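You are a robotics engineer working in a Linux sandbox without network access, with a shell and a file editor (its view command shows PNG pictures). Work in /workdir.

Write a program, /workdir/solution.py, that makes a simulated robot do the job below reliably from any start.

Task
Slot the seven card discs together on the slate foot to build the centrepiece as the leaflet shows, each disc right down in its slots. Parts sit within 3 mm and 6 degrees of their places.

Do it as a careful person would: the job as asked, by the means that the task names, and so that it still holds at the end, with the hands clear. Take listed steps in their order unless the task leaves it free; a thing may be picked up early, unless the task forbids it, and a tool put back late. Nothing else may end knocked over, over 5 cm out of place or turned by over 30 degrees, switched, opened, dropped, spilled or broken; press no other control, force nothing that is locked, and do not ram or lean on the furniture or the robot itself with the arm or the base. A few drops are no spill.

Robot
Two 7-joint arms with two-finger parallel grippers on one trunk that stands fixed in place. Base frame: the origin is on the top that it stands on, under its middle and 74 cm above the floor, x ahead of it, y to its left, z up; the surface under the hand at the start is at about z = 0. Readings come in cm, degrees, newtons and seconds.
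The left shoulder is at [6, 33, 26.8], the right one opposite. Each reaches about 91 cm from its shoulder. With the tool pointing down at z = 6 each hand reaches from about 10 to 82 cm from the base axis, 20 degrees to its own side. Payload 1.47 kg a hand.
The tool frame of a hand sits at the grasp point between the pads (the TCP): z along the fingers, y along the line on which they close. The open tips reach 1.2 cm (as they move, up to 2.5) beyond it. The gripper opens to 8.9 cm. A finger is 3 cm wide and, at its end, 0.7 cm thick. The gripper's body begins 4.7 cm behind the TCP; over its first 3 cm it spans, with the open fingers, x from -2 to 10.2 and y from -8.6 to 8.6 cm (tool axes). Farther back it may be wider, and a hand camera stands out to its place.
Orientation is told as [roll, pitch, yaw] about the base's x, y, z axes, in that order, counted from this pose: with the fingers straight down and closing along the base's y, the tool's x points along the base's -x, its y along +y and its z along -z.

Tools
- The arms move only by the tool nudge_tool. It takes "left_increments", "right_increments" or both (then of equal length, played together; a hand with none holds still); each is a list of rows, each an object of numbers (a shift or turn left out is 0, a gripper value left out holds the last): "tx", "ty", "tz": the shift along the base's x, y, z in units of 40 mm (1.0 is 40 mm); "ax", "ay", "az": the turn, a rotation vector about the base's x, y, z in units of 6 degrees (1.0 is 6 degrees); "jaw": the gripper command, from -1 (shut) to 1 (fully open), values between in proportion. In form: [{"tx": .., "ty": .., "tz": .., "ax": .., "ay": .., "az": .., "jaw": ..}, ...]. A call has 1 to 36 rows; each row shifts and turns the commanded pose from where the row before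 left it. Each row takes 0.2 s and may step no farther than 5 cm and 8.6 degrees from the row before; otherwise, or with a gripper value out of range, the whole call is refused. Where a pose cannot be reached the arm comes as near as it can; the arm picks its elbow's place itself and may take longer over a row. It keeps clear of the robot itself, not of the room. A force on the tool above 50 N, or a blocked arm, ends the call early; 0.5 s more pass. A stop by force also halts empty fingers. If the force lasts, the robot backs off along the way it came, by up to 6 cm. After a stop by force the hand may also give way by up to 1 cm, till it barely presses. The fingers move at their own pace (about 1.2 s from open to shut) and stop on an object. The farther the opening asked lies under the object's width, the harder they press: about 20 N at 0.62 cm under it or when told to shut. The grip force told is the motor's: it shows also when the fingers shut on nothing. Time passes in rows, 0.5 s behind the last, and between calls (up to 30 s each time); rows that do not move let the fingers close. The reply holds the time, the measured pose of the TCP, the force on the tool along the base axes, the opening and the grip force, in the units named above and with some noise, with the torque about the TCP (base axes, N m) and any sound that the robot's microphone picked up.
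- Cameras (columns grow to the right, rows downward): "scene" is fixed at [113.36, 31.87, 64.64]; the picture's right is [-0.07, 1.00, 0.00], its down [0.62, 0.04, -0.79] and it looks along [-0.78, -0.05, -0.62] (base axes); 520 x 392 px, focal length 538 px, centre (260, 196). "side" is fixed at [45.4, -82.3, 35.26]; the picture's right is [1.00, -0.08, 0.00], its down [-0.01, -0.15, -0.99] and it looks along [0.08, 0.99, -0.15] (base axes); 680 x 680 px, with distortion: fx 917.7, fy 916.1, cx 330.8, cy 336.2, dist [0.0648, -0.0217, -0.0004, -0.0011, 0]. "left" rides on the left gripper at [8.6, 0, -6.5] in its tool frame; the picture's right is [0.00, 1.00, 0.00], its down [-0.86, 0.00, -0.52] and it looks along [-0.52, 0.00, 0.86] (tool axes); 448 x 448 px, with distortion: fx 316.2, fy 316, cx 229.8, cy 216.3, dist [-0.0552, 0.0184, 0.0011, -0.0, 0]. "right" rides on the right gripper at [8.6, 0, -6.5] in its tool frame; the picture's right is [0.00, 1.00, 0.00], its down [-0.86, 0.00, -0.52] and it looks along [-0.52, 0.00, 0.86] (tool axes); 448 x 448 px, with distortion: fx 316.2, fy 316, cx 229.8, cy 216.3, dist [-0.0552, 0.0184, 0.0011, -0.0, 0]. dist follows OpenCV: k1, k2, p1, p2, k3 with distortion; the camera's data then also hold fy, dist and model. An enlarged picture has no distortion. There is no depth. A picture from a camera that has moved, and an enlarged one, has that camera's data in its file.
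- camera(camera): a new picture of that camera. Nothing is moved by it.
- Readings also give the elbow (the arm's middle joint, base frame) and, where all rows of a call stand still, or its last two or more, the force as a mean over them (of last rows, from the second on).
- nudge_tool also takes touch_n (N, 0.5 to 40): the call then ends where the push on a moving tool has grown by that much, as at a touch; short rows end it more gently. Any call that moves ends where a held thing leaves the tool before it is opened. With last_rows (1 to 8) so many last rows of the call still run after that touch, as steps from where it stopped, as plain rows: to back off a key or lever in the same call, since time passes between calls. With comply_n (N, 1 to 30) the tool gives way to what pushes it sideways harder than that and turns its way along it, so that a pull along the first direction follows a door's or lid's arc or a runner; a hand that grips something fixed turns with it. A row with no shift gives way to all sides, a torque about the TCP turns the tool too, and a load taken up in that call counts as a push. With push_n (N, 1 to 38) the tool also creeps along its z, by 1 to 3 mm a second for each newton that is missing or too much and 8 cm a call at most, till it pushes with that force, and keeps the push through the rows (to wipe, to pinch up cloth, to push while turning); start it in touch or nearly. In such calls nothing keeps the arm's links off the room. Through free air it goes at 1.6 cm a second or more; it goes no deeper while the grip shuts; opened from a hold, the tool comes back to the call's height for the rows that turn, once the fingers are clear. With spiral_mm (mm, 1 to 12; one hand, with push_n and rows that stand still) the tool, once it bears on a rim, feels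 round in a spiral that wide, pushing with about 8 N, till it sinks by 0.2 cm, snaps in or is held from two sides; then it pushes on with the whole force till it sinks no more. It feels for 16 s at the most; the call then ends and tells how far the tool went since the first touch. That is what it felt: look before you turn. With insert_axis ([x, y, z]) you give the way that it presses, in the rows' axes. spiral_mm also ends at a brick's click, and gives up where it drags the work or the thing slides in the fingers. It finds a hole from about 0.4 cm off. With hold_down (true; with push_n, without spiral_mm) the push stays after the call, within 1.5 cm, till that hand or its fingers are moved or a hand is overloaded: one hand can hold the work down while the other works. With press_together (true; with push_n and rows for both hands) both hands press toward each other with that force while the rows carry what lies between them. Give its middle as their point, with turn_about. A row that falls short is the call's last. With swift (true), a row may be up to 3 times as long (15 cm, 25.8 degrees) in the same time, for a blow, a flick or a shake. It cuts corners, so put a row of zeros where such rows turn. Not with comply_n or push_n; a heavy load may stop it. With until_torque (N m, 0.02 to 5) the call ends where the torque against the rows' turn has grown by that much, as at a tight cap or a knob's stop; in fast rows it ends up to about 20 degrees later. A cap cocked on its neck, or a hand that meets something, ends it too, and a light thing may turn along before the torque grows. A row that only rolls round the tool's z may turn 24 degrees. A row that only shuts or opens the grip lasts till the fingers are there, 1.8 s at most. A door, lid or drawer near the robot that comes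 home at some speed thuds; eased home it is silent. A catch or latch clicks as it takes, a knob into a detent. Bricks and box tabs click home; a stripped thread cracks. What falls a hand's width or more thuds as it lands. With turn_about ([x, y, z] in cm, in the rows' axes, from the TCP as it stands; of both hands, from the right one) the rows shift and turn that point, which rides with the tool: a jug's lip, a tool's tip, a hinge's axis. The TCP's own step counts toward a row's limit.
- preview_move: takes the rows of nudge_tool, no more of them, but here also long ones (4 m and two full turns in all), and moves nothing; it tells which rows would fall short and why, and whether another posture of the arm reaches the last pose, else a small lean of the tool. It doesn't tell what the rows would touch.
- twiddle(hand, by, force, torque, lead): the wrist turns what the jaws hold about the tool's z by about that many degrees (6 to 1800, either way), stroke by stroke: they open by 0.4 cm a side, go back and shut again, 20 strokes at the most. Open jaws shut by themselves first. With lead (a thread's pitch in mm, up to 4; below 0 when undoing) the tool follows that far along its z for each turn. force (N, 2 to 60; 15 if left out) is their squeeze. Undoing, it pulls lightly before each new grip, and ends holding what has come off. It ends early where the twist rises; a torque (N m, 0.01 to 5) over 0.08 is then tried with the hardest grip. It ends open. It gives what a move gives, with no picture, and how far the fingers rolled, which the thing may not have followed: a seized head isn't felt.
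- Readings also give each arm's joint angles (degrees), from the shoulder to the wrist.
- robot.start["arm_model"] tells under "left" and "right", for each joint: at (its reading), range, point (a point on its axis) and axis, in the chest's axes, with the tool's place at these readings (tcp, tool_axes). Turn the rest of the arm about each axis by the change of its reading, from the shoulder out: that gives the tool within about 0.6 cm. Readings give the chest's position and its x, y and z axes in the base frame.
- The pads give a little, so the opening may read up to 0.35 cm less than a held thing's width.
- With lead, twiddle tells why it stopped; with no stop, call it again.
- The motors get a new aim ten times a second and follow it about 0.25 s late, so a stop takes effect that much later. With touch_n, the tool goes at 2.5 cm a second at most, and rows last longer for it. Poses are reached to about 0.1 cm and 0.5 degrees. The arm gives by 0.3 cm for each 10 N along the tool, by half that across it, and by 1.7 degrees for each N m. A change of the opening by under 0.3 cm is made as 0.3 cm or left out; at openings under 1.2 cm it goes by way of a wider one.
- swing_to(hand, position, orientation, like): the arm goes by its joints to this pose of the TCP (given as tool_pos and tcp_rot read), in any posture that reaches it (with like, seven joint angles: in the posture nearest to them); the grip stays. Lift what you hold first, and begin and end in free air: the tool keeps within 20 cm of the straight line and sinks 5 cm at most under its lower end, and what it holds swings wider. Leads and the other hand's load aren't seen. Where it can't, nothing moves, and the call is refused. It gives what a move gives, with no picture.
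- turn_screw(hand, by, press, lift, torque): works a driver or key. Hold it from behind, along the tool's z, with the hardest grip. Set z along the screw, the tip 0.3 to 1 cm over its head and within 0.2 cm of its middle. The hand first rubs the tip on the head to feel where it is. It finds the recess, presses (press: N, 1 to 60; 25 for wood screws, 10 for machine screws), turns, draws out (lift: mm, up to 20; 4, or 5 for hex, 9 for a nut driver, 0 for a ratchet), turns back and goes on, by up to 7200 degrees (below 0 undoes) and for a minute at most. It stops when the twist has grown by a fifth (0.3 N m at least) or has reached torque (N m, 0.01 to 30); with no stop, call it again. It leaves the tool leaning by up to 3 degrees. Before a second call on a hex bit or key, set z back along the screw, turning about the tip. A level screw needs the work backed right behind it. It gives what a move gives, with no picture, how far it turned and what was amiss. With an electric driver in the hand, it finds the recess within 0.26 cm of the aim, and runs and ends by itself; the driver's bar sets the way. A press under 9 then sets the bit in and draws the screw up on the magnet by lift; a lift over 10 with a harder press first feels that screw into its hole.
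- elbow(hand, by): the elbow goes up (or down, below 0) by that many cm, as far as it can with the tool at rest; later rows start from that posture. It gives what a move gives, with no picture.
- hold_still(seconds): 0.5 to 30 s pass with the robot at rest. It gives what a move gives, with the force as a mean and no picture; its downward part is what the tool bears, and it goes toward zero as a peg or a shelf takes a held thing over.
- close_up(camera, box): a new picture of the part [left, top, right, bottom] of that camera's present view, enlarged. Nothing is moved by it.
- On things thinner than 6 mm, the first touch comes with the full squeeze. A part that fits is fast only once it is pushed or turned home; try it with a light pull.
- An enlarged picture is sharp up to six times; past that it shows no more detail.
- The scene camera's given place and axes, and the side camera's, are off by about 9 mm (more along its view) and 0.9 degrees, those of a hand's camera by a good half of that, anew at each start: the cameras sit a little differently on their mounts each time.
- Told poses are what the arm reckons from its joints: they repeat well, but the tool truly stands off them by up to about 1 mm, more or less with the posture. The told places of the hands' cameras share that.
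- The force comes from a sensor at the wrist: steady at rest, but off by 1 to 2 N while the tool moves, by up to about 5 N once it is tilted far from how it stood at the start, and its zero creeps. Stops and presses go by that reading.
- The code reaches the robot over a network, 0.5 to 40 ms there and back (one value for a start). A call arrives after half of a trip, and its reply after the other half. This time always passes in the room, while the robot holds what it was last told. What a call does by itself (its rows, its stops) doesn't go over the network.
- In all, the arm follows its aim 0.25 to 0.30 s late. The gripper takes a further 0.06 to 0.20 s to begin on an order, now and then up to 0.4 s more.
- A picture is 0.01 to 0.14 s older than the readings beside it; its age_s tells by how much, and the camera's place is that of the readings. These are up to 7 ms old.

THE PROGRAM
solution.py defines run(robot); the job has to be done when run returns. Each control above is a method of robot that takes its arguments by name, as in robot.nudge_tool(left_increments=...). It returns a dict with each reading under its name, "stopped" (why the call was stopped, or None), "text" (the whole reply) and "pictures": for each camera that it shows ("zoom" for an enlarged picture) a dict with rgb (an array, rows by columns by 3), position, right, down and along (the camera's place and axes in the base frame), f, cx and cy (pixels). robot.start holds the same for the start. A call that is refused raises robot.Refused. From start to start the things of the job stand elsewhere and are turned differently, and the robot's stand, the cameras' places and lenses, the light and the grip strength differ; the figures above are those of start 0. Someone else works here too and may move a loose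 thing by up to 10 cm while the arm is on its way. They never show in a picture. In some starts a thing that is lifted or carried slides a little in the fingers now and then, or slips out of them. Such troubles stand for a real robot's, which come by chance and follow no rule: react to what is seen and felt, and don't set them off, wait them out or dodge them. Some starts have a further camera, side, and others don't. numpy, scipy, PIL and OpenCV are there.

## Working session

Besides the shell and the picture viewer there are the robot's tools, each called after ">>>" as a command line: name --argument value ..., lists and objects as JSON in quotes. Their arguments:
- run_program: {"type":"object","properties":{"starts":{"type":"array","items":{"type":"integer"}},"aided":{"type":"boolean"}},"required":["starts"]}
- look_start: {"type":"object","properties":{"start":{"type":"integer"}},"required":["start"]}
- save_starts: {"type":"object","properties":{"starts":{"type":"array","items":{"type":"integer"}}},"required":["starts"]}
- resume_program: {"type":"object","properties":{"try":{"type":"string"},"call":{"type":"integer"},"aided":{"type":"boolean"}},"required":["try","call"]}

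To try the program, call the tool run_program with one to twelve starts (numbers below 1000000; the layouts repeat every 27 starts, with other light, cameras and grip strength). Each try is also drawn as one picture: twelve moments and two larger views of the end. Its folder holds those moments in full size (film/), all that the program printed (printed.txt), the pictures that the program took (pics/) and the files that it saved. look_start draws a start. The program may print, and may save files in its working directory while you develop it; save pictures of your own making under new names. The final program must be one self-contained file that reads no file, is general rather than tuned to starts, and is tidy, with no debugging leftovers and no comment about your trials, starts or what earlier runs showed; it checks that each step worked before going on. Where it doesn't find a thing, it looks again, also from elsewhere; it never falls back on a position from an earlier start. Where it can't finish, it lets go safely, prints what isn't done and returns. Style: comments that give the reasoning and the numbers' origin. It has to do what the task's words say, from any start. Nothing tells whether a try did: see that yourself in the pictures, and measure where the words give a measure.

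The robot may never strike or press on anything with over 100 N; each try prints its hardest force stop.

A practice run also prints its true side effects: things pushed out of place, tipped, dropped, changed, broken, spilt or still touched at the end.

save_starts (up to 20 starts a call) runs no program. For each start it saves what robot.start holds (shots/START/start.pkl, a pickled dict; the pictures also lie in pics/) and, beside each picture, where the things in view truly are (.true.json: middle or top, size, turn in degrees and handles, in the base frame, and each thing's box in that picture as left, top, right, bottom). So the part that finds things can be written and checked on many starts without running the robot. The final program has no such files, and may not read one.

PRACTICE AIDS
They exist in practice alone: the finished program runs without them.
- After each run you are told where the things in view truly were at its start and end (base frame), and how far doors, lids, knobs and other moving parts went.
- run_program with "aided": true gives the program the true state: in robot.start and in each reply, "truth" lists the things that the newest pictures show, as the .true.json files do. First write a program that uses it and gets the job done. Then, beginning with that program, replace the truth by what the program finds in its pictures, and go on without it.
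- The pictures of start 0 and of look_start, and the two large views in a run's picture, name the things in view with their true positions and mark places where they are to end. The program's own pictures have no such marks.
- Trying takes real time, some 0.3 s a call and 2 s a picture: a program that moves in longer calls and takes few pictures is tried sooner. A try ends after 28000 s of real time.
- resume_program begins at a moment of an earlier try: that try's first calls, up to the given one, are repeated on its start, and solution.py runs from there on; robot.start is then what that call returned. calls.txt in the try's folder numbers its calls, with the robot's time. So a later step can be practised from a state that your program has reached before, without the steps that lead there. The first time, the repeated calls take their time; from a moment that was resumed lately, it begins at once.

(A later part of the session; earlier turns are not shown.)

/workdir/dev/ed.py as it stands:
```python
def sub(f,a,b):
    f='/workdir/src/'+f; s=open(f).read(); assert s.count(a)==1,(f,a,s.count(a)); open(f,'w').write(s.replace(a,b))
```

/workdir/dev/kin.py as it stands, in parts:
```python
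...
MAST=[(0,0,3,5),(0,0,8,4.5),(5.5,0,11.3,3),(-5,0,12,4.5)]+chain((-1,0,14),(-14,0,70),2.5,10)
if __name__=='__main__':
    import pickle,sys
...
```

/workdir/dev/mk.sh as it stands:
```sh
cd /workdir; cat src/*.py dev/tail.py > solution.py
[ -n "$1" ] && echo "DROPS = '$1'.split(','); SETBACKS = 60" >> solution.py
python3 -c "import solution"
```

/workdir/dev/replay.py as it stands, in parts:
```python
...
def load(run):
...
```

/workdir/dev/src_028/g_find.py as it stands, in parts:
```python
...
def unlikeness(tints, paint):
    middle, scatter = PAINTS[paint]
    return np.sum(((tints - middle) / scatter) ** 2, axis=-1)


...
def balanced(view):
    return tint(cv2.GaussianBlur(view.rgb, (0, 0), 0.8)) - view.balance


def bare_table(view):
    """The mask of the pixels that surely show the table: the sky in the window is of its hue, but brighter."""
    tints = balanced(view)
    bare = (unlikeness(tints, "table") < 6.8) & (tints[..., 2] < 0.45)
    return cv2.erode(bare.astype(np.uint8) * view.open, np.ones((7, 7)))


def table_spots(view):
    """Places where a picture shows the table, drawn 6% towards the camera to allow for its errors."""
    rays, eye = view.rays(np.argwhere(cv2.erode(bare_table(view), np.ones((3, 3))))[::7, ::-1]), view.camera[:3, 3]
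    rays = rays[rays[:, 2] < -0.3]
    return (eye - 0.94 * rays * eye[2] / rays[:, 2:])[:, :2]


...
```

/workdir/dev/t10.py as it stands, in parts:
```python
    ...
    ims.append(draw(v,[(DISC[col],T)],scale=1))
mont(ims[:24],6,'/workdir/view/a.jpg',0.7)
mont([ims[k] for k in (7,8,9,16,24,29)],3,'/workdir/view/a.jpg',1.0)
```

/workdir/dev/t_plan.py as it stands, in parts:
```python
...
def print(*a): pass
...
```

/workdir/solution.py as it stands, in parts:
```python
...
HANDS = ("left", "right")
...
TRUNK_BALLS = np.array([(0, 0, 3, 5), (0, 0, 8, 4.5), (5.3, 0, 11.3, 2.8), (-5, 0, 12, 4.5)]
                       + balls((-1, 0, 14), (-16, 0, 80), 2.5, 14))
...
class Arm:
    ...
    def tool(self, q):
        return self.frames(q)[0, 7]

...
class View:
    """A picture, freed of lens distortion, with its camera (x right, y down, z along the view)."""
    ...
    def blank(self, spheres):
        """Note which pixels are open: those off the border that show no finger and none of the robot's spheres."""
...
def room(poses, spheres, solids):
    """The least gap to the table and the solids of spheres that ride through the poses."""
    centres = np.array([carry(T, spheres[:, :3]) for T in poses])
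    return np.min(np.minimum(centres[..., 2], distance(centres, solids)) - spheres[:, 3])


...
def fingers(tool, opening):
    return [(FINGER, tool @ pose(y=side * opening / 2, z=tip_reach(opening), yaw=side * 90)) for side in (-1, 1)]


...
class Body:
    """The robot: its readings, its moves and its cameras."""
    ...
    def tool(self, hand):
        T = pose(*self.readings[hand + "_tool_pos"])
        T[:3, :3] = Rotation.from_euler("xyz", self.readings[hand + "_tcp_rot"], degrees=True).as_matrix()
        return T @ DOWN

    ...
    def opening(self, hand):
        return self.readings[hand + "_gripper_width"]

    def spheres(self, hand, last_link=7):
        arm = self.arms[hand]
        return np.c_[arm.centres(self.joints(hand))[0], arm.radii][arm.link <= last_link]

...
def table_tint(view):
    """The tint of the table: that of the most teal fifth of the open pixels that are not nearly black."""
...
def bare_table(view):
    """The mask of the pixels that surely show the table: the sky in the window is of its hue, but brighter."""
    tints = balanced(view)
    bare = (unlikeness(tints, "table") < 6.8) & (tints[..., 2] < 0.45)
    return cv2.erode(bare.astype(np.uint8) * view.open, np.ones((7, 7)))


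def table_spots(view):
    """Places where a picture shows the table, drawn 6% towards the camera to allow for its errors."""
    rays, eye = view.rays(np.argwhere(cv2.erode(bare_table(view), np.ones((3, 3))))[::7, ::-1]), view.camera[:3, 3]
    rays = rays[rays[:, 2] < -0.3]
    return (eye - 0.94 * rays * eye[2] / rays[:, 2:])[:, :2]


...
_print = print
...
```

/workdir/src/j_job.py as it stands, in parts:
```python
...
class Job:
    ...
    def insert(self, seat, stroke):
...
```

```bash
cd /workdir; cat dev/t_edge.py; cat dev/t_mosaic.py; cat dev/t_wall.py; cat dev/replay.py; ls runs | tail -12; ls view | head -30
```

```text
"""python3 dev/t_edge.py RUN : plan mosaic of all whole pictures projected on the table"""
import glob,sys,os
code=open(glob.glob(f'/workdir/runs/{sys.argv[1]}*/solution.py')[0]).read()
exec(compile(code,'sol','exec')); exec(open('/workdir/dev/replay.py').read())
fake=Fake(sys.argv[1]); rec=Recorder(fake)
if DROPS: install_drops(rec)
job=Job(rec); body=job.body; _ts=table_spots; views=[]
def table_spots(view):
    s=_ts(view); views.append((fake.i,view,s)); return s
try: job.build()
except BaseException as e: _print('end',repr(e)[:100])
pickle.dump(([(i,v.rgb,v.camera,v.f,v.centre,s) for i,v,s in views],job.leaflet.T,body.free),open(f'/workdir/view/edge_{sys.argv[1]}.pkl','wb'))
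n=job.leaflet.T[:2,1]
for i,v,s in views:
    if len(s): _print(i,v.camera[:3,3],'max along',(s@n).max().round(1),s[(s@n).argmax()])
import sys,pickle,cv2,numpy as np
out=[]
for run in sys.argv[1:]:
    V,L,free=pickle.load(open(f'/workdir/view/edge_{run}.pkl','rb'))
    n=L[:2,1]; t=L[:2,0]
    best=sorted([v for v in V if len(v[5])],key=lambda v:-(v[5]@n).max())[:3]
    for i,rgb,cam,f,c,s in best:
        im=np.ascontiguousarray(rgb[:,:,::-1])
        def pr(P):
            q=(P-cam[:3,3])@cam[:3,:3]; ok=q[:,2]>1; return (c+f*q[:,:2]/np.maximum(q[:,2:],1e-3))[ok]
        m=(s@n).max()
        for d,col in ((0,(0,0,255)),(-5,(0,255,255)),(5,(255,0,0))):
            P=np.array([[*(n*(m+d)+t*a),0] for a in np.arange(-150,150,2.)])
            for p in pr(P):
                if np.abs(p).max()<2000: cv2.circle(im,tuple(np.rint(p).astype(int)),1,col,-1)
        cv2.putText(im,f'{run} {i} {m:.1f}',(5,20),0,0.6,(0,255,0),2)
        out.append(cv2.resize(im,(500,500)))
cv2.imwrite('/workdir/view/room.jpg',np.vstack([np.hstack(out[k:k+3]) for k in range(0,len(out),3)]))
"""python3 dev/t_wall.py RUN call[,call] hand : plan view of the free area and the arm at those calls"""
import glob,sys,os
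code=open(glob.glob(f'/workdir/runs/{sys.argv[1]}*/solution.py')[0]).read()
exec(compile(code,'sol','exec')); exec(open('/workdir/dev/replay.py').read())
fake=Fake(sys.argv[1]); calls=[int(c) for c in sys.argv[2].split(',')]; hand=sys.argv[3]
rec=Recorder(fake)
if DROPS: install_drops(rec)
job=Job(rec); body=job.body; _call=Body.call
def call(self,control,**k):
    try: return _call(self,control,**k)
    finally:
        if fake.i in calls:
            p=self.planner(hand); q=self.joints(hand); arm=self.arms[hand]
            c=arm.centres(q)[0]; o=outside(c,p.area)+arm.radii; i=o.argmax()
            e=p.area.equations[(c[i,:2]@p.area.equations[:,:2].T+p.area.equations[:,2]).argmax()]
            ot=outside(c,ConvexHull(self.table))+arm.radii
            _print(fake.i,'overhang',o.max().round(1),'link',arm.link[i],c[i],'side',e,'beyond table',ot[i].round(1),'leaflet yaw',angles(job.leaflet.T)[0].round(1))
            n=job.leaflet.T[:2,1]; _print('   along leaflet y: arm',(c[:,:2]@n+arm.radii).max().round(1),'table',(self.table@n).max().round(1),'free',(self.free@n).max().round(1),'leaflet',(job.leaflet.T[:2,3]@n).round(1))
            im=np.full((700,700,3),255,np.uint8); px=lambda P:np.rint(np.c_[350-3*np.asarray(P)[...,1].ravel(),420-3*np.asarray(P)[...,0].ravel()]).astype(np.int32)
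            cv2.fillPoly(im,[px(hull(self.table))],(200,200,120)); cv2.polylines(im,[px(p.area.points[p.area.vertices])],True,(0,150,0),2); cv2.polylines(im,[px(self.free)],True,(200,0,200),1)
            for t in self.known(): cv2.polylines(im,[px(hull(corners(t.solids())[:,:2]))],True,(0,0,0),1)
            for h in HANDS:
                for s in self.spheres(h): cv2.circle(im,tuple(px(s[None])[0].tolist()),int(3*s[3]),(0,0,255) if h==hand else (150,150,150),1)
            cv2.putText(im,f'{sys.argv[1]} {fake.i}',(5,20),0,0.7,(0,0,0),2); cv2.imwrite(f'/workdir/view/wall_{sys.argv[1]}_{fake.i}.png',im)
            if fake.i==calls[-1]: raise SystemExit
Body.call=call
job.build()
"""load(run) -> start, log with pictures put back; Fake(run) replays them in order."""
import pickle,cv2,glob,os
def load(run):
    d=glob.glob(f'/workdir/runs/{run}*')[0]
    st,L=pickle.load(open(d+'/log.pkl','rb'))
    for c,p in st['pictures'].items(): p['rgb']=cv2.imread(f'{d}/pics/000_{c}.png')[:,:,::-1]
    files=iter(sorted((f for f in glob.glob(d+'/pics/*.png') if '/000_' not in f),key=lambda f:int(os.path.basename(f).split('_')[0])))
    for name,k,r in L:
        if isinstance(r,str): continue
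        for c,p in r.get('pictures',{}).items():
            p['file']=next(files); assert p['file'].endswith(c+'.png'); p['rgb']=cv2.imread(p['file'])[:,:,::-1]
    return st,L
class Fake:
    class Refused(Exception): pass
    def __init__(s,run): s.start,s.L=load(run); s.i=0
    def __getattr__(s,name):
        def call(**k):
            if s.i>=len(s.L): raise SystemExit('end of log')
            n,kk,r=s.L[s.i]; s.i+=1
            if n!=name: raise SystemExit(f'diverged at {s.i}: {name} vs {n}')
            if isinstance(r,str): raise s.Refused(r)
            return r
        return call
028_start6
029_start19
030_start1
030_start13
030_start15
030_start20
030_start26
030_start8
031_start13
031_start19
031_start25
031_start6
E.pkl
T.pkl
a.jpg
a.txt
b.txt
cam.npy
dbg_000.jpg
dbg_001.jpg
dbg_002.jpg
dbg_003.jpg
dbg_004.jpg
dbg_005.jpg
dbg_006.jpg
dbg_007.jpg
dbg_008.jpg
dbg_009.jpg
dbg_010.jpg
dbg_011.jpg
dbg_012.jpg
dbg_013.jpg
dbg_014.jpg
dbg_015.jpg
dbg_016.jpg
dbg_017.jpg
dbg_018.jpg
dbg_019.jpg
dbg_020.jpg
dbg_021.jpg
dbg_022.jpg
dbg_023.jpg
```

```bash
cd /workdir; cat > dev/t_table.py <<'EOF'
"""python3 dev/t_table.py RUN bearing : whole pictures whose table spots go farthest along that bearing (current src)"""
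import glob,sys,os
exec(compile(open('/workdir/solution.py').read(),'sol','exec'))
import pickle
def pictures(run):
    d=glob.glob(f'/workdir/runs/{run}*')[0]
    st,L=pickle.load(open(d+'/log.pkl','rb'))
    for c,p in st['pictures'].items(): p['rgb']=cv2.imread(f'{d}/pics/000_{c}.png')[:,:,::-1]
    files=iter(sorted((f for f in glob.glob(d+'/pics/*.png') if '/000_' not in f),key=lambda f:int(os.path.basename(f).split('_')[0])))
    class R:
        start=st
    body=Body(R,[])
    for i,(name,k,r) in enumerate(L):
        if isinstance(r,str): continue
        body.readings.update(r)
        for c,p in r.get('pictures',{}).items():
            f=next(files)
            if name!='camera': continue
            p['rgb']=cv2.imread(f)[:,:,::-1]
            view=View(p); del p['rgb']
            if c in HANDS: view.in_front=fingers(body.tool(c),body.opening(c))
            view.blank(np.vstack([TRUNK_BALLS,*[body.spheres(h,4 if h==c else 7) for h in HANDS]]))
            seen=body.table_tints.setdefault(c,[]); seen.append(table_tint(view)); view.balance=np.median(seen,0)
            yield i+1,c,view
if __name__=='__main__':
    b=math.radians(float(sys.argv[2])); n=np.array([math.cos(b),math.sin(b)]); out=[]
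    for i,c,view in pictures(sys.argv[1]):
        s=table_spots(view)
        if len(s):
            m=(s@n).max(); im=np.ascontiguousarray(view.rgb[:,:,::-1]); t=bare_table(view)>0
            im[t]=im[t]*0.6+np.array([0,0,100]); cv2.putText(im,f'{i} {c} {m:.1f}',(5,20),0,0.6,(0,255,0),2)
            out.append((m,i,c,cv2.resize(im,(450,450)),s[(s@n).argmax()],view.camera[:3,3]))
            out=sorted(out,key=lambda o:-o[0])[:int(os.environ.get('N',30))]
    for m,i,c,im,p,eye in out: _print(i,c,round(m,1),p,eye)
    first=sorted(out,key=lambda o:-o[0])[:6]
    cv2.imwrite('/workdir/view/room.jpg',np.vstack([np.hstack([o[3] for o in first[k:k+3]]) for k in (0,3)]))
EOF
time python3 dev/t_table.py 031_start13 -90
```

```text
1048 right 99.7 [ 14.43 -99.71] [ 17.45 -54.89  44.43]
1045 right 92.8 [  0.37 -92.8 ] [ 17.45 -54.89  44.43]
561 right 90.5 [ 38.09 -90.46] [-17.1  -29.02  44.43]
545 right 90.2 [ 42.11 -90.17] [-17.1  -29.02  44.43]
1012 right 89.6 [ 21.94 -89.62] [ 59.99 -23.81  44.37]
1354 right 87.7 [ 26.14 -87.74] [ 58.61 -20.89  44.44]
1517 right 86.5 [ 36.76 -86.47] [ 46.   -22.07  44.41]
1756 right 46.6 [ 27.16 -46.63] [ -6.3  -64.28  46.58]
2157 right 46.4 [ 41.54 -46.44] [ 33.16 -64.19  46.74]
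1425 right 46.3 [ 36.93 -46.33] [ 42.01 -61.29  46.17]
1814 right 46.3 [ 20.44 -46.3 ] [ 34.48 -63.78  44.39]
1811 right 46.3 [ 20.44 -46.3 ] [ 34.48 -63.78  44.39]
1271 right 46.1 [ 21.44 -46.14] [ 38.4  -61.45  45.8 ]
788 right 46.1 [ 20.87 -46.07] [ 37.83 -61.74  45.59]
830 right 46.0 [ 45.84 -45.99] [ 41.34 -56.49  44.4 ]
1667 right 45.9 [ 32.71 -45.94] [  9.1  -54.33  44.45]
1493 right 45.9 [  4.55 -45.88] [ -8.09 -59.15  44.43]
1399 right 45.8 [ 30.13 -45.78] [  5.62 -52.76  44.37]
1802 right 45.8 [ 28.57 -45.77] [  3.95 -52.58  44.42]
583 right 45.8 [ 29.46 -45.77] [  4.62 -52.6   44.45]
1382 right 45.8 [ 30.25 -45.76] [  5.62 -52.76  44.37]
1740 right 45.7 [ 24.82 -45.73] [-10.93 -58.47  44.41]
840 right 45.7 [ 29.28 -45.72] [  5.68 -51.89  44.38]
843 right 45.7 [ 30.19 -45.72] [  5.68 -51.89  44.38]
960 right 45.6 [ 31.92 -45.64] [ 50.   -52.85  45.79]
1341 right 45.6 [  6.02 -45.6 ] [ -9.9  -57.73  44.44]
1778 right 45.6 [ 27.24 -45.56] [ 46.98 -51.23  43.54]
859 right 45.5 [ 46.09 -45.54] [ 45.59 -53.39  48.85]
751 right 45.4 [ 22.01 -45.38] [ 15.6  -50.02  44.4 ]
629 right 45.4 [ 22.32 -45.38] [ 15.3  -49.76  44.47]
real	0m32.524s
user	0m31.116s
sys	0m3.161s
```

View /workdir/view/room.jpg

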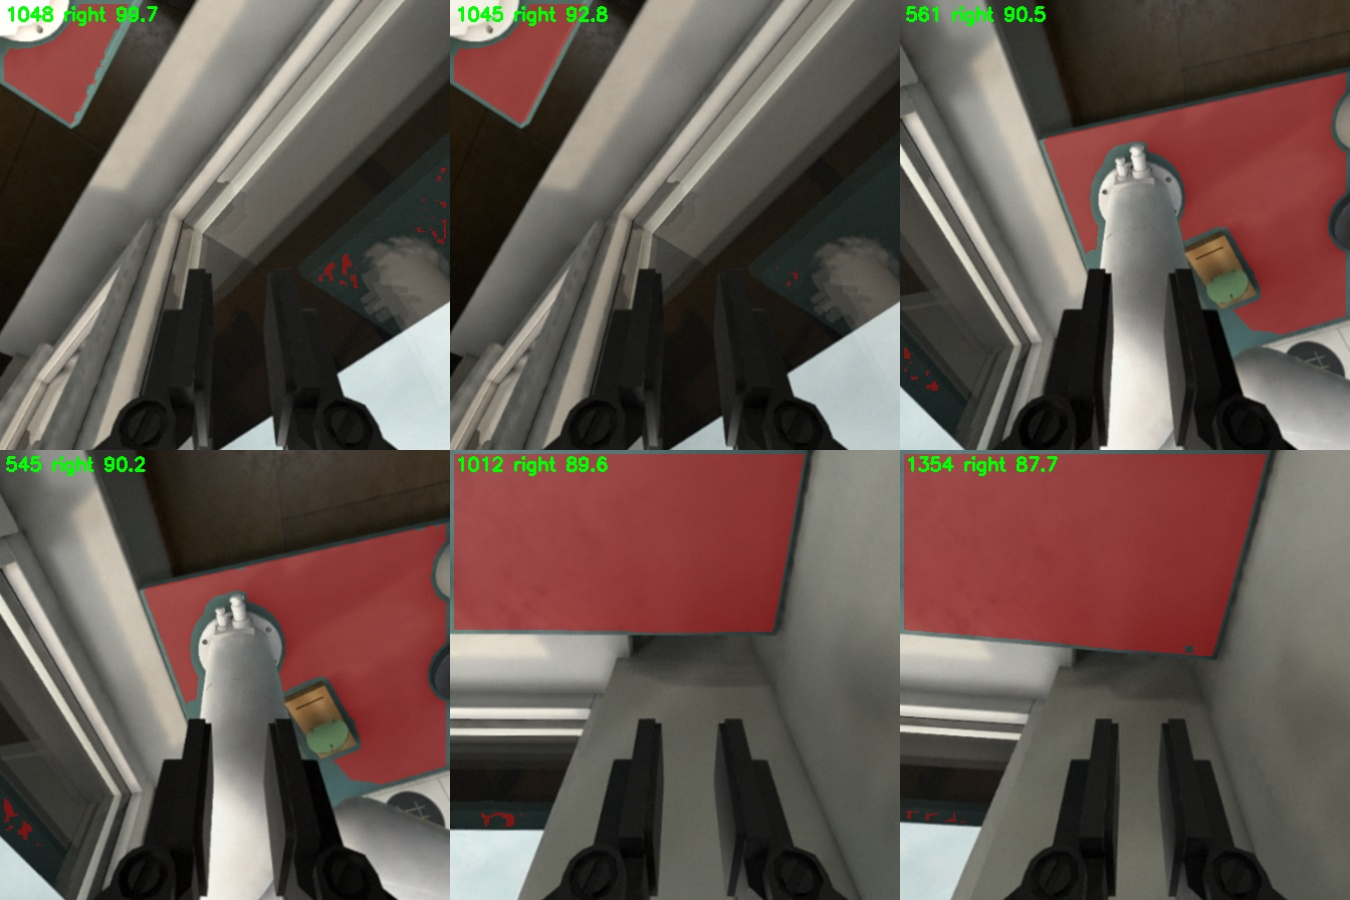

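```bash
cd /workdir; cat > /tmp/t.py <<'EOF'
import sys
sys.argv=['x']
src=open('/workdir/dev/t_table.py').read().split("if __name__")[0]
exec(src)
for i,c,view in pictures('031_start13'):
    if i in (545,561,1012,1045,1048,1354,1517,583,629):
        t=balanced(view); m=cv2.erode(bare_table(view),np.ones((3,3)))
        n,lab,st,ce=cv2.connectedComponentsWithStats(m)
        _print(i,[(int(st[k,4]),float(np.median(t[lab==k][:,2]).round(2))) for k in range(1,n)][:12], np.percentile(t[m>0][:,2],[1,5,50,95]))
EOF
python3 /tmp/t.py
```

```text
545 [(36217, -0.02), (79, -0.83), (76, -0.88), (2, -0.85)] [-0.36 -0.2  -0.02  0.23]
561 [(36360, 0.02), (24, -0.82), (1, -0.82), (4, -0.84), (34, -0.85)] [-0.29 -0.17  0.02  0.25]
583 [(31808, -0.1), (1, -0.31)] [-0.4  -0.34 -0.1   0.05]
629 [(38189, -0.13), (3, -0.51)] [-0.34 -0.27 -0.13 -0.03]
1012 [(57739, 0.12), (3, -0.72), (78, -0.75), (18, -0.77)] [-0.37 -0.23  0.12  0.3 ]
1045 [(7364, 0.14), (4, -0.78), (1, -0.77)] [0.03 0.08 0.14 0.19]
1048 [(6844, 0.25), (7, -0.64), (6, -0.66), (7, -0.7), (2, -0.72), (2, -0.68), (4, -0.72), (1, -0.72), (10, -0.72), (73, -0.66), (46, -0.62), (24, -0.7)] [-0.66  0.17  0.25  0.29]
1354 [(62186, 0.07), (11, -0.75), (4, -0.75), (4, -0.77)] [-0.43 -0.28  0.07  0.24]
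1517 [(69549, 0.08), (1, -0.78), (5, -0.85)] [-0.37 -0.29  0.08  0.28]
```

```bash
cd /workdir; python3 - <<'EOF'
import sys; sys.path.insert(0,'dev')
from ed import sub
sub('g_find.py','''    """The mask of the pixels that surely show the table: the sky in the window is of its hue, but brighter."""
    tints = balanced(view)
    bare = (unlikeness(tints, "table") < 6.8) & (tints[..., 2] < 0.45)
    return cv2.erode(bare.astype(np.uint8) * view.open, np.ones((7, 7)))
''','''    """The mask of the pixels that surely show the table.

    The sky in the window is of its hue but brighter, and its mirror image in the pane is dimmer and patchy.
    """
    tints = balanced(view)
    bare = (unlikeness(tints, "table") < 6.8) & (np.abs(tints[..., 2]) < 0.45)
    patches = cv2.connectedComponents(cv2.erode(bare.astype(np.uint8) * view.open, np.ones((9, 9))))[1]
    return (patches > 0) & (np.bincount(patches.ravel())[patches] > 1000)
''')
sub('g_find.py','np.argwhere(cv2.erode(bare_table(view), np.ones((3, 3))))','np.argwhere(bare_table(view))')
EOF
grep -n bare_table src/*.py; sh dev/mk.sh; N=5 python3 dev/t_table.py 031_start13 -90; grep -n "DEV drop\|Setback" runs/031_start13/full.txt | head -20
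```

```text
src/g_find.py:42:def bare_table(view):
src/g_find.py:55:    rays, eye = view.rays(np.argwhere(bare_table(view))[::7, ::-1]), view.camera[:3, 3]
1756 right 46.6 [ 27.16 -46.63] [ -6.3  -64.28  46.58]
2157 right 46.4 [ 16.38 -46.43] [ 33.16 -64.19  46.74]
1425 right 46.3 [ 23.59 -46.35] [ 42.01 -61.29  46.17]
1814 right 46.3 [ 17.7  -46.26] [ 34.48 -63.78  44.39]
1811 right 46.3 [ 19.81 -46.25] [ 34.48 -63.78  44.39]
42:DEV drop tower
43:Setback: a pink disc has slipped out of the fingers
86:Setback: the pink disc has moved
94:DEV drop swing
95:Setback: a pink disc has slipped out of the fingers
135:DEV drop rack
136:Setback: a grey disc has slipped out of the fingers
225:Setback: the foot is not where it was
268:Setback: the foot was not found
292:Setback: the foot is not where it was
335:Setback: the foot was not found
359:Setback: the foot is not where it was
403:Setback: the foot was not found
443:Setback: the foot was not found
484:Setback: the foot was not found
526:Setback: the foot was not found
567:Setback: the foot was not found
608:Setback: the foot was not found
647:Setback: the right arm was stopped on its way: stopped (right hand): the force on the tool passed its limit at 50 N (the readings are from after the stop); the commanded pose is now the measured one
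675:Setback: the foot is not where it wasTraceback (most recent call last):
  File "/workdir/dev/t_table.py", line 36, in <module>
    cv2.imwrite('/workdir/view/room.jpg',np.vstack([np.hstack([o[3] for o in first[k:k+3]]) for k in (0,3)]))
                                         ~~~~~~~~~^^^^^^^^^^^^^^^^^^^^^^^^^^^^^^^^^^^^^^^^^^^^^^^^^^^^^^^^^^
    return _nx.concatenate(arrs, 0, dtype=dtype, casting=casting)
           ~~~~~~~~~~~~~~~^^^^^^^^^^^^^^^^^^^^^^^^^^^^^^^^^^^^^^^
ValueError: all the input array dimensions except for the concatenation axis must match exactly, but along dimension 1, the array at index 0 has size 1350 and the array at index 1 has size 900
```

```bash
cd /workdir; sed -n 130,270p runs/031_start13/full.txt | cut -c1-210
```

```text
choose 10.1 rack for 3 left  tilt 0 route 3.8
[55] locate rack for 3 [ 22.65 -21.77   0.02] [109.2   0.    0. ] support [0.67] 667 
[56] measure [ 17.46 -23.58   4.22] [109.1   2.   -0.1] support [0.92] 299 [-0.   -0.01  0.   -0.11  1.97 -0.05]
   card [0.29 0.18 0.14] [42, 5, 27, 31] [251, 251, 139, 188]
[57] measure [ 17.47 -23.58   4.24] [109.2   1.9   0.1] support [0.93, 0.87] 544 [-0.01 -0.01  0.02  0.16 -0.06  0.09]
DEV drop rack
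Setback: a grey disc has slipped out of the fingers
DEV at call 251 382.2
seek (0, 0) 0.31 [ 4.13 -3.69  3.77] [ 0.74 -0.67  0.06]
[58] trace
   closer 0.54 [ 3.94 -3.24  3.38] [-0.77  0.64  0.02]
[59] trace
   closer 0.77 [ 3.48 -1.9   3.  ] [-0.84  0.46 -0.3 ]
[60] trace
   spins [(-130, -223), (50, -219), (25, -176), (-154, -179)]
[61] stray [ 3.34 -2.05  2.52] [58.7 24.9 -5.2] support [0.35, 0.36] 606 [-0.85  0.52 -0.09]
   closer 0.89 [ 3.46 -1.93  2.91] [ 0.84 -0.47  0.27]
[62] trace
   spins [(-84, -353), (96, -359), (5, -421), (-176, -415)]
[63] stray [ 3.6  -2.01  2.97] [-119.6  -83.6    6.1] support [0.41, 0.32, 0.17] 849 [ 0.86 -0.49  0.11]
   closer 0.9 [ 1.05 -3.78  2.92] [-0.23  0.93 -0.29]
[64] trace
   spins [(131, -327), (-49, -333), (119, -303), (-61, -303)]
[65] stray [ 0.5  -4.04  3.17] [  6.8 117.4  -9.6] support [0.35, 0.14, 0.29] 691 [-0.12  0.98 -0.17]
seek (0, 0) 0.83 [-0.12 -3.75  2.97] [-0.08 -0.93  0.36]
[66] trace
   closer 0.49 [-0.5  -3.4   2.77] [ 0.04  0.9  -0.43]
[67] trace
   closer 0.65 [-0.22 -3.92  3.01] [-0.09 -0.95  0.28]
[68] trace
   spins [(-104, -154), (76, -153), (-121, -216), (59, -218)]
[69] stray [-0.07 -3.67  2.3 ] [178.1  75.6  10.5] support [0.39, 0.38] 649 [-0.03 -0.98  0.18]
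   closer 0.84 [-0.21 -3.6   3.09] [-0.08 -0.91  0.41]
[70] trace
   spins [(72, -342), (-108, -338), (123, -369), (-57, -357)]
[71] stray [-0.17 -3.63  2.44] [ 177.5 -108.6   11.7] support [0.37, 0.32, 0.29] 982 [-0.04 -0.98  0.2 ]
   closer 0.96 [-1.62 -3.95  3.46] [ 0.35  0.91 -0.22]
[72] trace
   spins [(83, -281), (-97, -283), (134, -385), (-46, -391)]
[73] stray [-0.89 -3.82  2.77] [-12.5  84.9  -8.4] support [0.34, 0.37, 0.35] 967 [ 0.21  0.97 -0.15]
seek [ 0. 18.] 0.48 [-3.94 -1.28  2.84] [-0.15 -0.81  0.57]
[74] trace
   closer 0.26 [ 17.11 -42.25   3.78] [ 0.32  0.94 -0.1 ]
[75] trace
   closer 0.28 [ 19.88 -43.3    2.62] [-0.03 -0.87  0.48]
[76] trace
   closer 0.42 [ 17.21 -43.23   2.65] [ 0.02  0.87 -0.49]
[77] trace
   spins [(3, -44), (-177, -42), (-167, -38), (13, -36)]
[78] stray [ 17.22 -42.98   2.5 ] [  0.1  13.9 -32.8] support [0.45, 0.44] 324 [-0.    0.84 -0.54]
   closer 0.57 [ 21.43 -43.29   2.59] [ 0.01  0.87 -0.49]
[79] trace
   spins [(-126, 127), (54, 130), (71, 118), (-109, 119)]
[80] stray [ 22.02 -43.32   1.98] [  0.1  54.5 -32.8] support [0.73, 0.73, 0.24] 852 [-0.    0.84 -0.54]
seek [18.  0.] 0.34 [1.7  0.08 0.12] [ 0.06 -0.09  0.99]
[81] trace
   closer 0.19 [ 31.78 -43.15   2.37] [ 0.04 -0.74  0.68]
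[82] trace
seek [  0. -18.] 0.24 [-4.39 -2.42  3.02] [-0.68 -0.73 -0.02]
[83] trace
   closer 0.24 [ 17.59 -23.92   4.52] [ 0.32  0.65 -0.69]
[84] trace
   closer 0.31 [ 16.82 -23.42   3.93] [-0.96 -0.25  0.09]
[85] trace
   closer 0.68 [ 17.42 -23.7    4.58] [-0.93 -0.36 -0.01]
[86] trace
   spins [(-95, 260), (85, 260), (93, 230), (-87, 228)]
[87] stray [ 17.39 -23.45   4.21] [109.  -95.4   0.1] support [0.79, 0.7] 530 [-0.95 -0.33  0.  ]
===== grey 522.2
choose 72.9 loose grey disc left  tilt 55 route 23.6
[88] measure [ 17.47 -23.44   4.29] [109.  -96.2   0.3] support [0.65] 282 [ 0.08 -0.09  0.01  0.03 -0.76 -0.22]
[89] measure [ 17.43 -23.46   4.2 ] [108.7 -96.   -0.2] support [0.66, 0.83] 522 [-0.09  0.05  0.01 -0.26  0.22  0.5 ]
   swing off 362 [ 74.   4.   1. 104. -58.  81.  47.] [-12.   0.  13.  -0.  -1.   1.   0.]
[90] in fingers [0.01 0.03 2.67] [-180.   150.4    0. ] support [0.71] 137 
[91] locate foot [16.39  1.74  0.07] [96.5  0.   0. ] support [0.88] 522 
   mouths [-2.01  0.01 -1.06  1.99 -0.   -1.06] held [0.01 0.03 2.67] -150.4
[92] in fingers [0.01 0.02 2.67] [-180.   150.4    0. ] support [0.71] 137 
[93] locate foot [16.4   1.76  0.08] [96.4  0.   0. ] support [0.93] 427 
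   mouths [-2.02  0.01 -1.07  1.99 -0.   -1.06] held [0.01 0.02 2.67] -150.4
   lowered True [0.02 0.01 1.34] [0.1, 0.1, 0.1]
[94] locate foot [16.41  1.86 -0.11] [96.8  0.   0. ] support [0.79] 587 
[95] in plane [-0.23  0.02  2.86] [-180.   150.4    0. ] support [0.92] 158 [0.92 0.92 0.27 0.26]
[96] in plane slots [-0.23  0.02  2.86] [180.  154.9   0. ] support [0.67] 252 [0.23 0.23 0.29 0.22 0.24 0.2  0.34 0.33 0.21 0.15 0.12]
   across 1.31
   lowered True [ 0.06 -0.08  1.12] [-0.4, 0.0, 0.7]
   pushed 0 1.11
   lowered True [0.07 0.04 1.07] [-0.3, -0.1, 1.4]
   pushed 0.15 1.06
   lowered True [-0.05 -0.09  1.18] [-0.1, -0.4, 0.9]
   pushed -0.15 1.17
   lowered True [-0.01 -0.03  1.32] [-0.2, -0.2, 0.3]
   pushed 0.3 1.31
   lowered True [ 0.06 -0.02  1.17] [-0.2, 0.0, 1.4]
   pushed -0.3 1.17
[97] locate foot [16.41  1.81 -0.03] [96.8  0.   0. ] support [0.37] 755 
Setback: the foot is not where it was
DEV at call 403 601.5
find foot 0 1.37 0.12 [16.4   2.26] 101
   seen 0.55 [16.4   1.76] 99
[98] locate foot [16.49  1.86  0.97] [94.7  0.   0. ] support [0.36] 894 
[99] locate foot [16.58  1.97  0.26] [96.  0.  0.] support [0.41] 912 
[100] locate foot [16.45  1.65  0.28] [103.8   0.    0. ] support [0.38] 894 
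[101] locate foot [18.09  2.95  0.28] [73.9  0.   0. ] support [0.19] 1021 
[102] locate foot [15.85  0.32 -0.28] [123.4   0.    0. ] support [0.22] 942 
[103] locate foot [17.45  1.34 -0.42] [25.2  0.   0. ] support [0.22] 1075 
[104] locate foot [17.8   2.79  0.13] [171.1   0.    0. ] support [0.23] 1037 
[105] locate foot [18.09  1.53  0.42] [21.  0.  0.] support [0.24] 1112 
[106] locate foot [17.17  2.01 -0.91] [-177.4    0.     0. ] support [0.32] 1055 
[107] locate foot [17.26  2.   -0.71] [2.6 0.  0. ] support [0.32] 1038 
[108] locate foot [16.95  2.18 -2.51] [-175.1    0.     0. ] support [0.33] 1093 
[109] locate foot [16.18  2.93 -0.3 ] [-21.   0.   0.] support [0.24] 1014 
[110] locate foot [16.45  1.53 -0.98] [-131.5    0.     0. ] support [0.23] 1005 
[111] locate foot [16.11  0.01 -0.07] [-54.1   0.    0. ] support [0.22] 1087 
[112] locate foot [17.2   1.6   1.01] [-135.6    0.     0. ] support [0.26] 1008 
[113] locate foot [16.2   1.58  0.06] [-76.2   0.    0. ] support [0.24] 1173 
[114] locate foot [16.65  1.99  0.44] [-83.8   0.    0. ] support [0.31] 1180 
[115] locate foot [16.98  2.16  1.15] [-84.8   0.    0. ] support [0.3] 1167 
   parts [0.79, 0.1, 0.49, 0.41, 0.13]
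find foot 1 0.51 0.2 [16.4   1.76] 99
   seen 0.09 [-1.6   1.26] 46
find foot 2 -0.12 -0.17 [16.4   1.76] 99
   seen 0.01 [1.4  4.26] 106
find foot 3 0.28 0.22 [ 6.  31.5] -7
   seen 0.11 [ 5. 31.] 130
find foot 4 0.22 0.1 [  7.  -31.5] 170
   swing off 422 [ -6.   1.  10.  57.  -0. 121.   5.] [ 16.  -0. -16.   1.   1.  -0.  -1.]
   seen 0.13 [  6. -33.] 135
find foot 5 0.11 0.1 [  3. -33.] 148
   seen 0.06 [  3. -32.] 78
find foot 6 0.14 0.1 [ 40.  -26.5] 108
   seen 0.03 [50.  -8.5] 155
find foot 7 0.13 0.04 [ 7.5 35.5] -2
   seen 0.07 [10.5 50.5] 48
find foot 8 0.04 0.04 [58.5 47.5] 15
   seen -0.03 [78.  49.5] 88
find foot 9 0.01 0.0 [78. -2.] 155
   swing off 443 [  21.    3.  -26.   68.    2.  110. -110.] [ 12.   0. -13.   0.   1.  -0.  -1.]
   seen 0.06 [ 78.  -22.5] 0
Setback: the foot was not found
DEV at call 446 677.5
find foot 0 0.39 0.05 [16.9   1.26] 79
```

```bash
cd /workdir; cat dev/rp.py; cat dev/calls.py; python3 dev/calls.py 031_start13 340 404 | cut -c1-170
```

```text
"""replay a run with the present code: DRAW=1 python3 dev/rp.py 012"""
import glob,sys,os
for f in sorted(glob.glob('/workdir/src/*.py'))+['/workdir/dev/tail.py','/workdir/dev/replay.py']: exec(compile(open(f).read(),f,'exec'))
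_run(Fake(sys.argv[1]))
"""python3 dev/calls.py RUN from to"""
import sys,pickle,glob,numpy as np
np.set_printoptions(precision=2,suppress=True,linewidth=200,legacy='1.25')
st,L=pickle.load(open(glob.glob(f'/workdir/runs/{sys.argv[1]}*')[0]+'/log.pkl','rb'))
a,b=int(sys.argv[2]),int(sys.argv[3])
for i,(n,k,r) in enumerate(L,1):
    if not a<=i<=b: continue
    if isinstance(r,str): print(i,n,'REFUSED',r[:200]); continue
    h=k.get('hand') or ('left' if 'left_increments' in k else 'right' if 'right_increments' in k else k.get('camera'))
    s=f"{i} {r.get('time')} {n} {h or ''} "
    if n=='swing_to': s+=f"-> {np.array(k['position'])} like {np.round(k['like'])} "
    if n=='nudge_tool':
        rows=k[h+'_increments']; s+=f"d{np.array([4*sum(x.get(c,0) for x in rows) for c in ('tx','ty','tz')])} jaw{rows[0].get('jaw','')} "[:60]
    if h in('left','right') and h+'_tool_pos' in r: s+=f"at {r[h+'_tool_pos']} {r[h+'_tcp_rot']} w{r[h+'_gripper_width']} g{r[h+'_grip_force']} F{r[h+'_ft_force']} "
    if n=='swing_to': s+=str(np.round(r[h+'_joint angles']))
    print(s,(r.get('stopped') or '')[:90], r.get('heard') or '')
340 520.1 swing_to left -> [ 17.73 -14.52  29.47] like [ 76.   2.  -0. 104.   0.  74.  72.] at [17.71, -14.48, 29.46] [0.1, -0.2, 175.9] w0.0 g23.2 F[0.6, -0.3, -0.2] [ 7
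341 521.2 swing_to left -> [ 21.66 -22.16  18.  ] like [75. 22. -1. 96.  0. 62. 88.] at [21.64, -22.15, 18.02] [-0.4, 0.1, -165.6] w0.0 g22.9 F[0.3, -0.1, -0.5] [74. 22. 
342 522.2 hold_still    
343 None close_up left   
344 526.2 swing_to right -> [ 48.23 -21.68  42.47] like [15. -5.  0. 90.  0. 95.  0.] at [48.22, -21.72, 42.44] [0.1, 0.0, -164.9] w1.77 g0.1 F[0.0, -0.9, -0.3] [15. -5. 
345 527.4 swing_to left -> [ 26.84 -20.2   25.21] like [69. 19. -0. 88.  0. 73. 88.] at [26.87, -20.21, 25.21] [0.2, 0.0, -161.0] w0.0 g23.2 F[-0.1, -0.6, -0.5] [70. 19. 
346 528.4 hold_still    
347 None close_up left   
348 529.7 nudge_tool left d[0 0 0] jaw-0.5955056179775281 at [26.82, -20.23, 25.18] [0.2, 0.0, -161.0] w1.8 g0.1 F[0.1, -0.5, -0.2]   
349 531.0 swing_to right -> [ 49.72 -33.    42.47] like [ 0. -5.  0. 90.  0. 95.  0.] at [49.72, -33.08, 42.4] [0.0, 0.0, 180.0] w1.77 g0.0 F[-0.1, -0.8, 0.2] [ 8. -5. -7
350 533.6 swing_to left -> [ 14.53 -12.23  39.94] like [ 65. -36.   6. 146. -92.   3.  95.] at [14.5, -12.22, 39.99] [-5.7, 70.3, 107.6] w1.8 g0.0 F[0.5, -1.1, -0.4] [ 63
351 535.5 swing_to left -> [ 15.6  -17.94  16.54] like [  55.    2.   23.  134. -149.   11.  154.] at [15.55, -18.0, 16.57] [0.4, 54.1, 109.2] w1.8 g0.1 F[0.6, -0.8, -0.7
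352 539.3 nudge_tool left d[ 0.05  0.06 -8.03] jaw at [15.62, -17.91, 8.5] [0.7, 53.5, 109.5] w1.8 g0.0 F[0.7, -0.9, -0.8]   
353 540.3 hold_still    
354 None close_up left   
355 542.7 nudge_tool left d[ 1.08 -3.47 -2.74] jaw at [16.73, -21.35, 5.69] [-0.4, 54.3, 108.7] w1.8 g0.1 F[0.3, -1.2, -0.6]   
356 543.9 nudge_tool left d[-0.01 -0.04  0.1 ] jaw at [16.75, -21.39, 5.9] [-0.1, 53.7, 108.4] w1.8 g0.0 F[0.5, -1.1, -0.8]   
357 545.0 nudge_tool left d[-0.03  0.   -0.11] jaw at [16.64, -21.37, 5.76] [-0.5, 54.4, 108.2] w1.8 g0.1 F[0.4, -1.1, -0.9]   
358 546.2 nudge_tool left d[ 0.05 -0.01  0.01] jaw at [16.77, -21.38, 5.76] [-0.5, 54.4, 108.2] w1.8 g0.0 F[0.1, -1.4, -0.8]   
359 547.5 nudge_tool left d[0 0 0] jaw-1.0 at [16.77, -21.38, 5.75] [-0.5, 54.4, 108.2] w0.24 g24.5 F[0.6, -1.1, -0.8]   
360 548.9 nudge_tool left d[0. 0. 2.] jaw at [16.72, -21.4, 7.77] [-0.5, 54.4, 108.2] w0.24 g24.5 F[0.4, -1.1, -1.1]   
361 550.1 nudge_tool left d[0. 0. 7.] jaw at [16.69, -21.4, 14.8] [-0.5, 54.4, 108.2] w0.24 g24.7 F[0.4, -1.1, -0.9]   
362 553.6 swing_to left -> [38.11 -9.61 37.3 ] like [ 74.   4.   1. 104. -58.  81.  47.] at [38.11, -9.61, 37.28] [-52.3, 26.1, 124.6] w0.24 g24.5 F[-0.1, -0.5, 0.0] [ 62
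363 555.6 swing_to left -> [18.55  0.74 18.58] like [ 69.   3.   3. 120.  -6.  86.  -9.] at [18.51, 0.73, 18.59] [0.0, -29.6, 96.6] w0.24 g25.0 F[-0.3, -0.5, 0.2] [ 59.  
364 556.6 hold_still    
365 None close_up left   
366 559.1 nudge_tool left d[ 0.03 -0.06 -3.98] jaw at [18.58, 0.69, 14.61] [-0.1, -29.6, 96.7] w0.24 g24.6 F[-0.1, 0.0, 0.3]   
367 560.1 hold_still    
368 None close_up left   
369 561.9 nudge_tool left d[-0.02  0.02 -3.37] jaw at [18.58, 0.71, 12.95] [-0.1, -29.6, 96.7] w0.24 g24.5 F[0.1, 0.1, 0.1]  stopped in row 2 (left hand): the force on th
370 563.6 swing_to right -> [35.5  4.  35.7] like [ 43.  17.   0.  73.  15. 109.  39.] at [35.43, 4.14, 35.63] [0.4, -24.9, -173.4] w1.77 g0.1 F[-0.4, -1.1, -1.5] [ 42.  
371 564.7 hold_still    
372 None close_up right   
373 566.1 nudge_tool left d[0.   0.   0.19] jaw at [18.59, 0.71, 13.13] [-0.1, -29.6, 96.7] w0.24 g25.2 F[0.1, -0.1, 0.0]   
374 567.2 nudge_tool left d[ 0.01 -0.32  0.  ] jaw at [18.54, 0.38, 13.17] [0.4, -29.7, 95.9] w0.24 g24.0 F[-0.1, 0.1, 0.1]   
375 568.4 nudge_tool left d[ 0.06  0.01 -0.04] jaw at [18.62, 0.37, 13.08] [-0.1, -29.6, 96.7] w0.24 g24.2 F[-0.1, -0.1, 0.3]   
376 569.5 nudge_tool left d[-0.02  0.02 -1.78] jaw at [18.66, 0.31, 12.77] [-0.1, -29.6, 96.7] w0.24 g25.2 F[-0.4, 0.0, 0.7]  stopped in row 1 (left hand): the force on t
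377 570.2 nudge_tool left d[0.   0.   0.39] jaw at [18.64, 0.37, 13.14] [-0.1, -29.6, 96.7] w0.24 g24.5 F[-0.2, -0.4, 0.1]   
378 571.4 nudge_tool left d[-0.02 -0.07  0.  ] jaw at [18.64, 0.36, 13.13] [-0.1, -29.6, 96.7] w0.24 g24.3 F[-0.2, -0.1, 0.2]   
379 572.5 nudge_tool left d[-0.02 -0.07  0.01] jaw at [18.65, 0.28, 13.12] [-0.1, -29.6, 96.7] w0.24 g24.6 F[-0.1, 0.0, 0.2]   
380 573.6 nudge_tool left d[-0.04 -0.03 -1.82] jaw at [18.68, 0.29, 12.72] [-0.1, -29.6, 96.7] w0.24 g24.7 F[-0.3, -0.1, 1.4]  stopped in row 1 (left hand): the force on 
381 574.4 nudge_tool left d[0.   0.   0.44] jaw at [18.55, 0.27, 13.17] [-0.1, -29.6, 96.7] w0.24 g25.0 F[-0.1, 0.2, 0.0]   
382 575.6 nudge_tool left d[0.03 0.27 0.  ] jaw at [18.62, 0.54, 13.16] [-0.1, -29.6, 96.1] w0.24 g24.8 F[0.0, 0.2, -0.3]   
383 576.7 nudge_tool left d[-0.03  0.    0.01] jaw at [18.62, 0.54, 13.16] [-0.1, -29.6, 96.1] w0.24 g24.3 F[-0.3, 0.2, 0.1]   
384 577.9 nudge_tool left d[-0.03  0.    0.01] jaw at [18.62, 0.54, 13.16] [-0.1, -29.6, 96.1] w0.24 g24.7 F[-0.2, 0.0, 0.1]   
385 579.0 nudge_tool left d[-0.03  0.    0.01] jaw at [18.51, 0.56, 13.15] [-0.1, -29.6, 96.1] w0.24 g25.1 F[-0.2, 0.1, -0.1]   
386 580.1 nudge_tool left d[ 0.07 -0.02 -1.85] jaw at [18.53, 0.45, 12.83] [-0.1, -29.6, 96.1] w0.24 g24.8 F[-0.1, -0.4, 0.9]  stopped in row 1 (left hand): the force on 
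387 580.8 nudge_tool left d[0.   0.   0.33] jaw at [18.54, 0.49, 13.12] [-0.1, -29.6, 96.1] w0.24 g24.6 F[-0.3, -0.1, -0.2]   
388 582.0 nudge_tool left d[ 0.09 -0.39  0.  ] jaw at [18.57, 0.15, 13.11] [-0.1, -29.6, 96.6] w0.24 g24.1 F[-0.1, -0.1, 0.2]   
389 583.2 nudge_tool left d[ 0.03 -0.03  0.01] jaw at [18.68, 0.15, 13.12] [-0.1, -29.6, 96.6] w0.24 g24.9 F[-0.3, 0.1, 0.1]   
390 584.3 nudge_tool left d[-0.03 -0.03  0.  ] jaw at [18.64, 0.06, 13.12] [-0.1, -29.6, 96.6] w0.24 g24.9 F[0.0, 0.0, 0.3]   
391 585.3 nudge_tool left d[-0.01  0.04 -1.82] jaw at [18.62, 0.07, 12.97] [-0.1, -29.6, 96.6] w0.24 g24.9 F[-0.2, -0.2, 0.3]  stopped in row 1 (left hand): the force on 
392 586.1 nudge_tool left d[0.   0.   0.19] jaw at [18.61, 0.05, 13.18] [-0.1, -29.6, 96.7] w0.24 g24.7 F[-0.1, 0.0, 0.1]   
393 587.2 nudge_tool left d[-0.05  0.64  0.  ] jaw at [18.59, 0.67, 13.14] [0.4, -29.7, 96.4] w0.24 g25.1 F[-0.5, -0.1, 0.2]   
394 588.3 nudge_tool left d[-0.03  0.02 -1.84] jaw at [18.62, 0.67, 12.82] [0.5, -29.8, 96.4] w0.24 g24.5 F[-0.2, 0.0, 1.4]  stopped in row 1 (left hand): the force on th
395 589.2 nudge_tool left d[0 0 0] jaw-0.5955056179775281 at [18.62, 0.67, 12.81] [0.5, -29.8, 96.4] w1.8 g0.1 F[-0.1, 0.1, 0.4]   
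396 590.8 nudge_tool left d[ 0.  0. 10.] jaw at [18.63, 0.73, 22.8] [0.2, -29.8, 96.6] w1.8 g0.1 F[-0.4, -0.3, 0.0]   
397 592.9 swing_to left -> [15.7   5.01 32.04] like [ 69.  -7.  17. 112. -17. 111.   3.] at [15.73, 4.97, 32.11] [-24.3, -33.5, 105.9] w1.8 g0.0 F[-0.1, -0.1, 0.6] [ 63. 
398 594.1 swing_to left -> [ 8.45 -0.09 44.87] like [ 70. -14.   9.  93.   6. 112.  -6.] at [8.42, -0.09, 44.88] [5.1, -10.6, 92.9] w1.8 g0.0 F[0.0, -0.4, 0.0] [ 67. -14.
399 596.2 swing_to left -> [27.08 22.73 54.13] like [ 40. -30.   5.  92. -20. 121. -12.] at [27.07, 22.65, 54.11] [-19.1, -5.6, 134.0] w1.8 g0.0 F[0.0, -0.2, 0.0] [ 42. -
400 598.5 swing_to left -> [41.96 33.   42.15] like [ -0. -20.   0. 105.   0.  95.   0.] at [41.97, 33.01, 42.1] [-0.1, 0.0, -179.9] w1.8 g0.1 F[0.1, -0.6, -0.3] [  0. -2
401 600.5 swing_to right -> [23.36  2.54 23.28] like [ 64. -14.   0. 131.   0.  63.  58.] at [23.32, 2.55, 23.26] [0.0, -0.3, -173.5] w1.77 g0.0 F[-0.2, -0.7, -0.3] [ 61.
402 601.5 hold_still    
403 None close_up right   
404 608.1 nudge_tool right d[ 0.    0.   14.76] jaw at [23.33, 2.57, 37.97] [0.0, -0.3, -173.5] w1.77 g0.1 F[-0.2, -0.6, -0.5]   
```

```bash
cd /workdir; cat > dev/pic.py <<'EOF'
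"""python3 dev/pic.py RUN call,call,... [cols] [size] -> view/a.jpg"""
import sys,pickle,glob,os,cv2,numpy as np
d=glob.glob(f'/workdir/runs/{sys.argv[1]}*')[0]
st,L=pickle.load(open(d+'/log.pkl','rb'))
files=iter(sorted((f for f in glob.glob(d+'/pics/*.png') if '/000_' not in f),key=lambda f:int(os.path.basename(f).split('_')[0])))
at={}
for i,(n,k,r) in enumerate(L,1):
    if isinstance(r,str): continue
    for c in r.get('pictures',{}): at[i]=next(files)
want=[]
for s in sys.argv[2].split(','):
    if '-' in s: a,b=map(int,s.split('-')); want+=[i for i in sorted(at) if a<=i<=b]
    else: want.append(int(s))
cols=int(sys.argv[3]) if len(sys.argv)>3 else 3; size=int(sys.argv[4]) if len(sys.argv)>4 else 450
ims=[]
for i in want:
    im=cv2.imread(at[i]); s=size/max(im.shape[:2]); im=cv2.resize(im,None,fx=s,fy=s,interpolation=cv2.INTER_AREA)
    o=np.zeros((size,size,3),np.uint8); o[:im.shape[0],:im.shape[1]]=im[:size,:size]; cv2.putText(o,str(i),(5,20),0,0.7,(0,255,255),2); ims.append(o)
while len(ims)%cols: ims.append(np.zeros((size,size,3),np.uint8))
cv2.imwrite('/workdir/view/a.jpg',np.vstack([np.hstack(ims[k:k+cols]) for k in range(0,len(ims),cols)])); print(want)
EOF
python3 dev/pic.py 031_start13 335-403 4 400
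```

```text
[338, 343, 347, 354, 365, 368, 372, 403]
```

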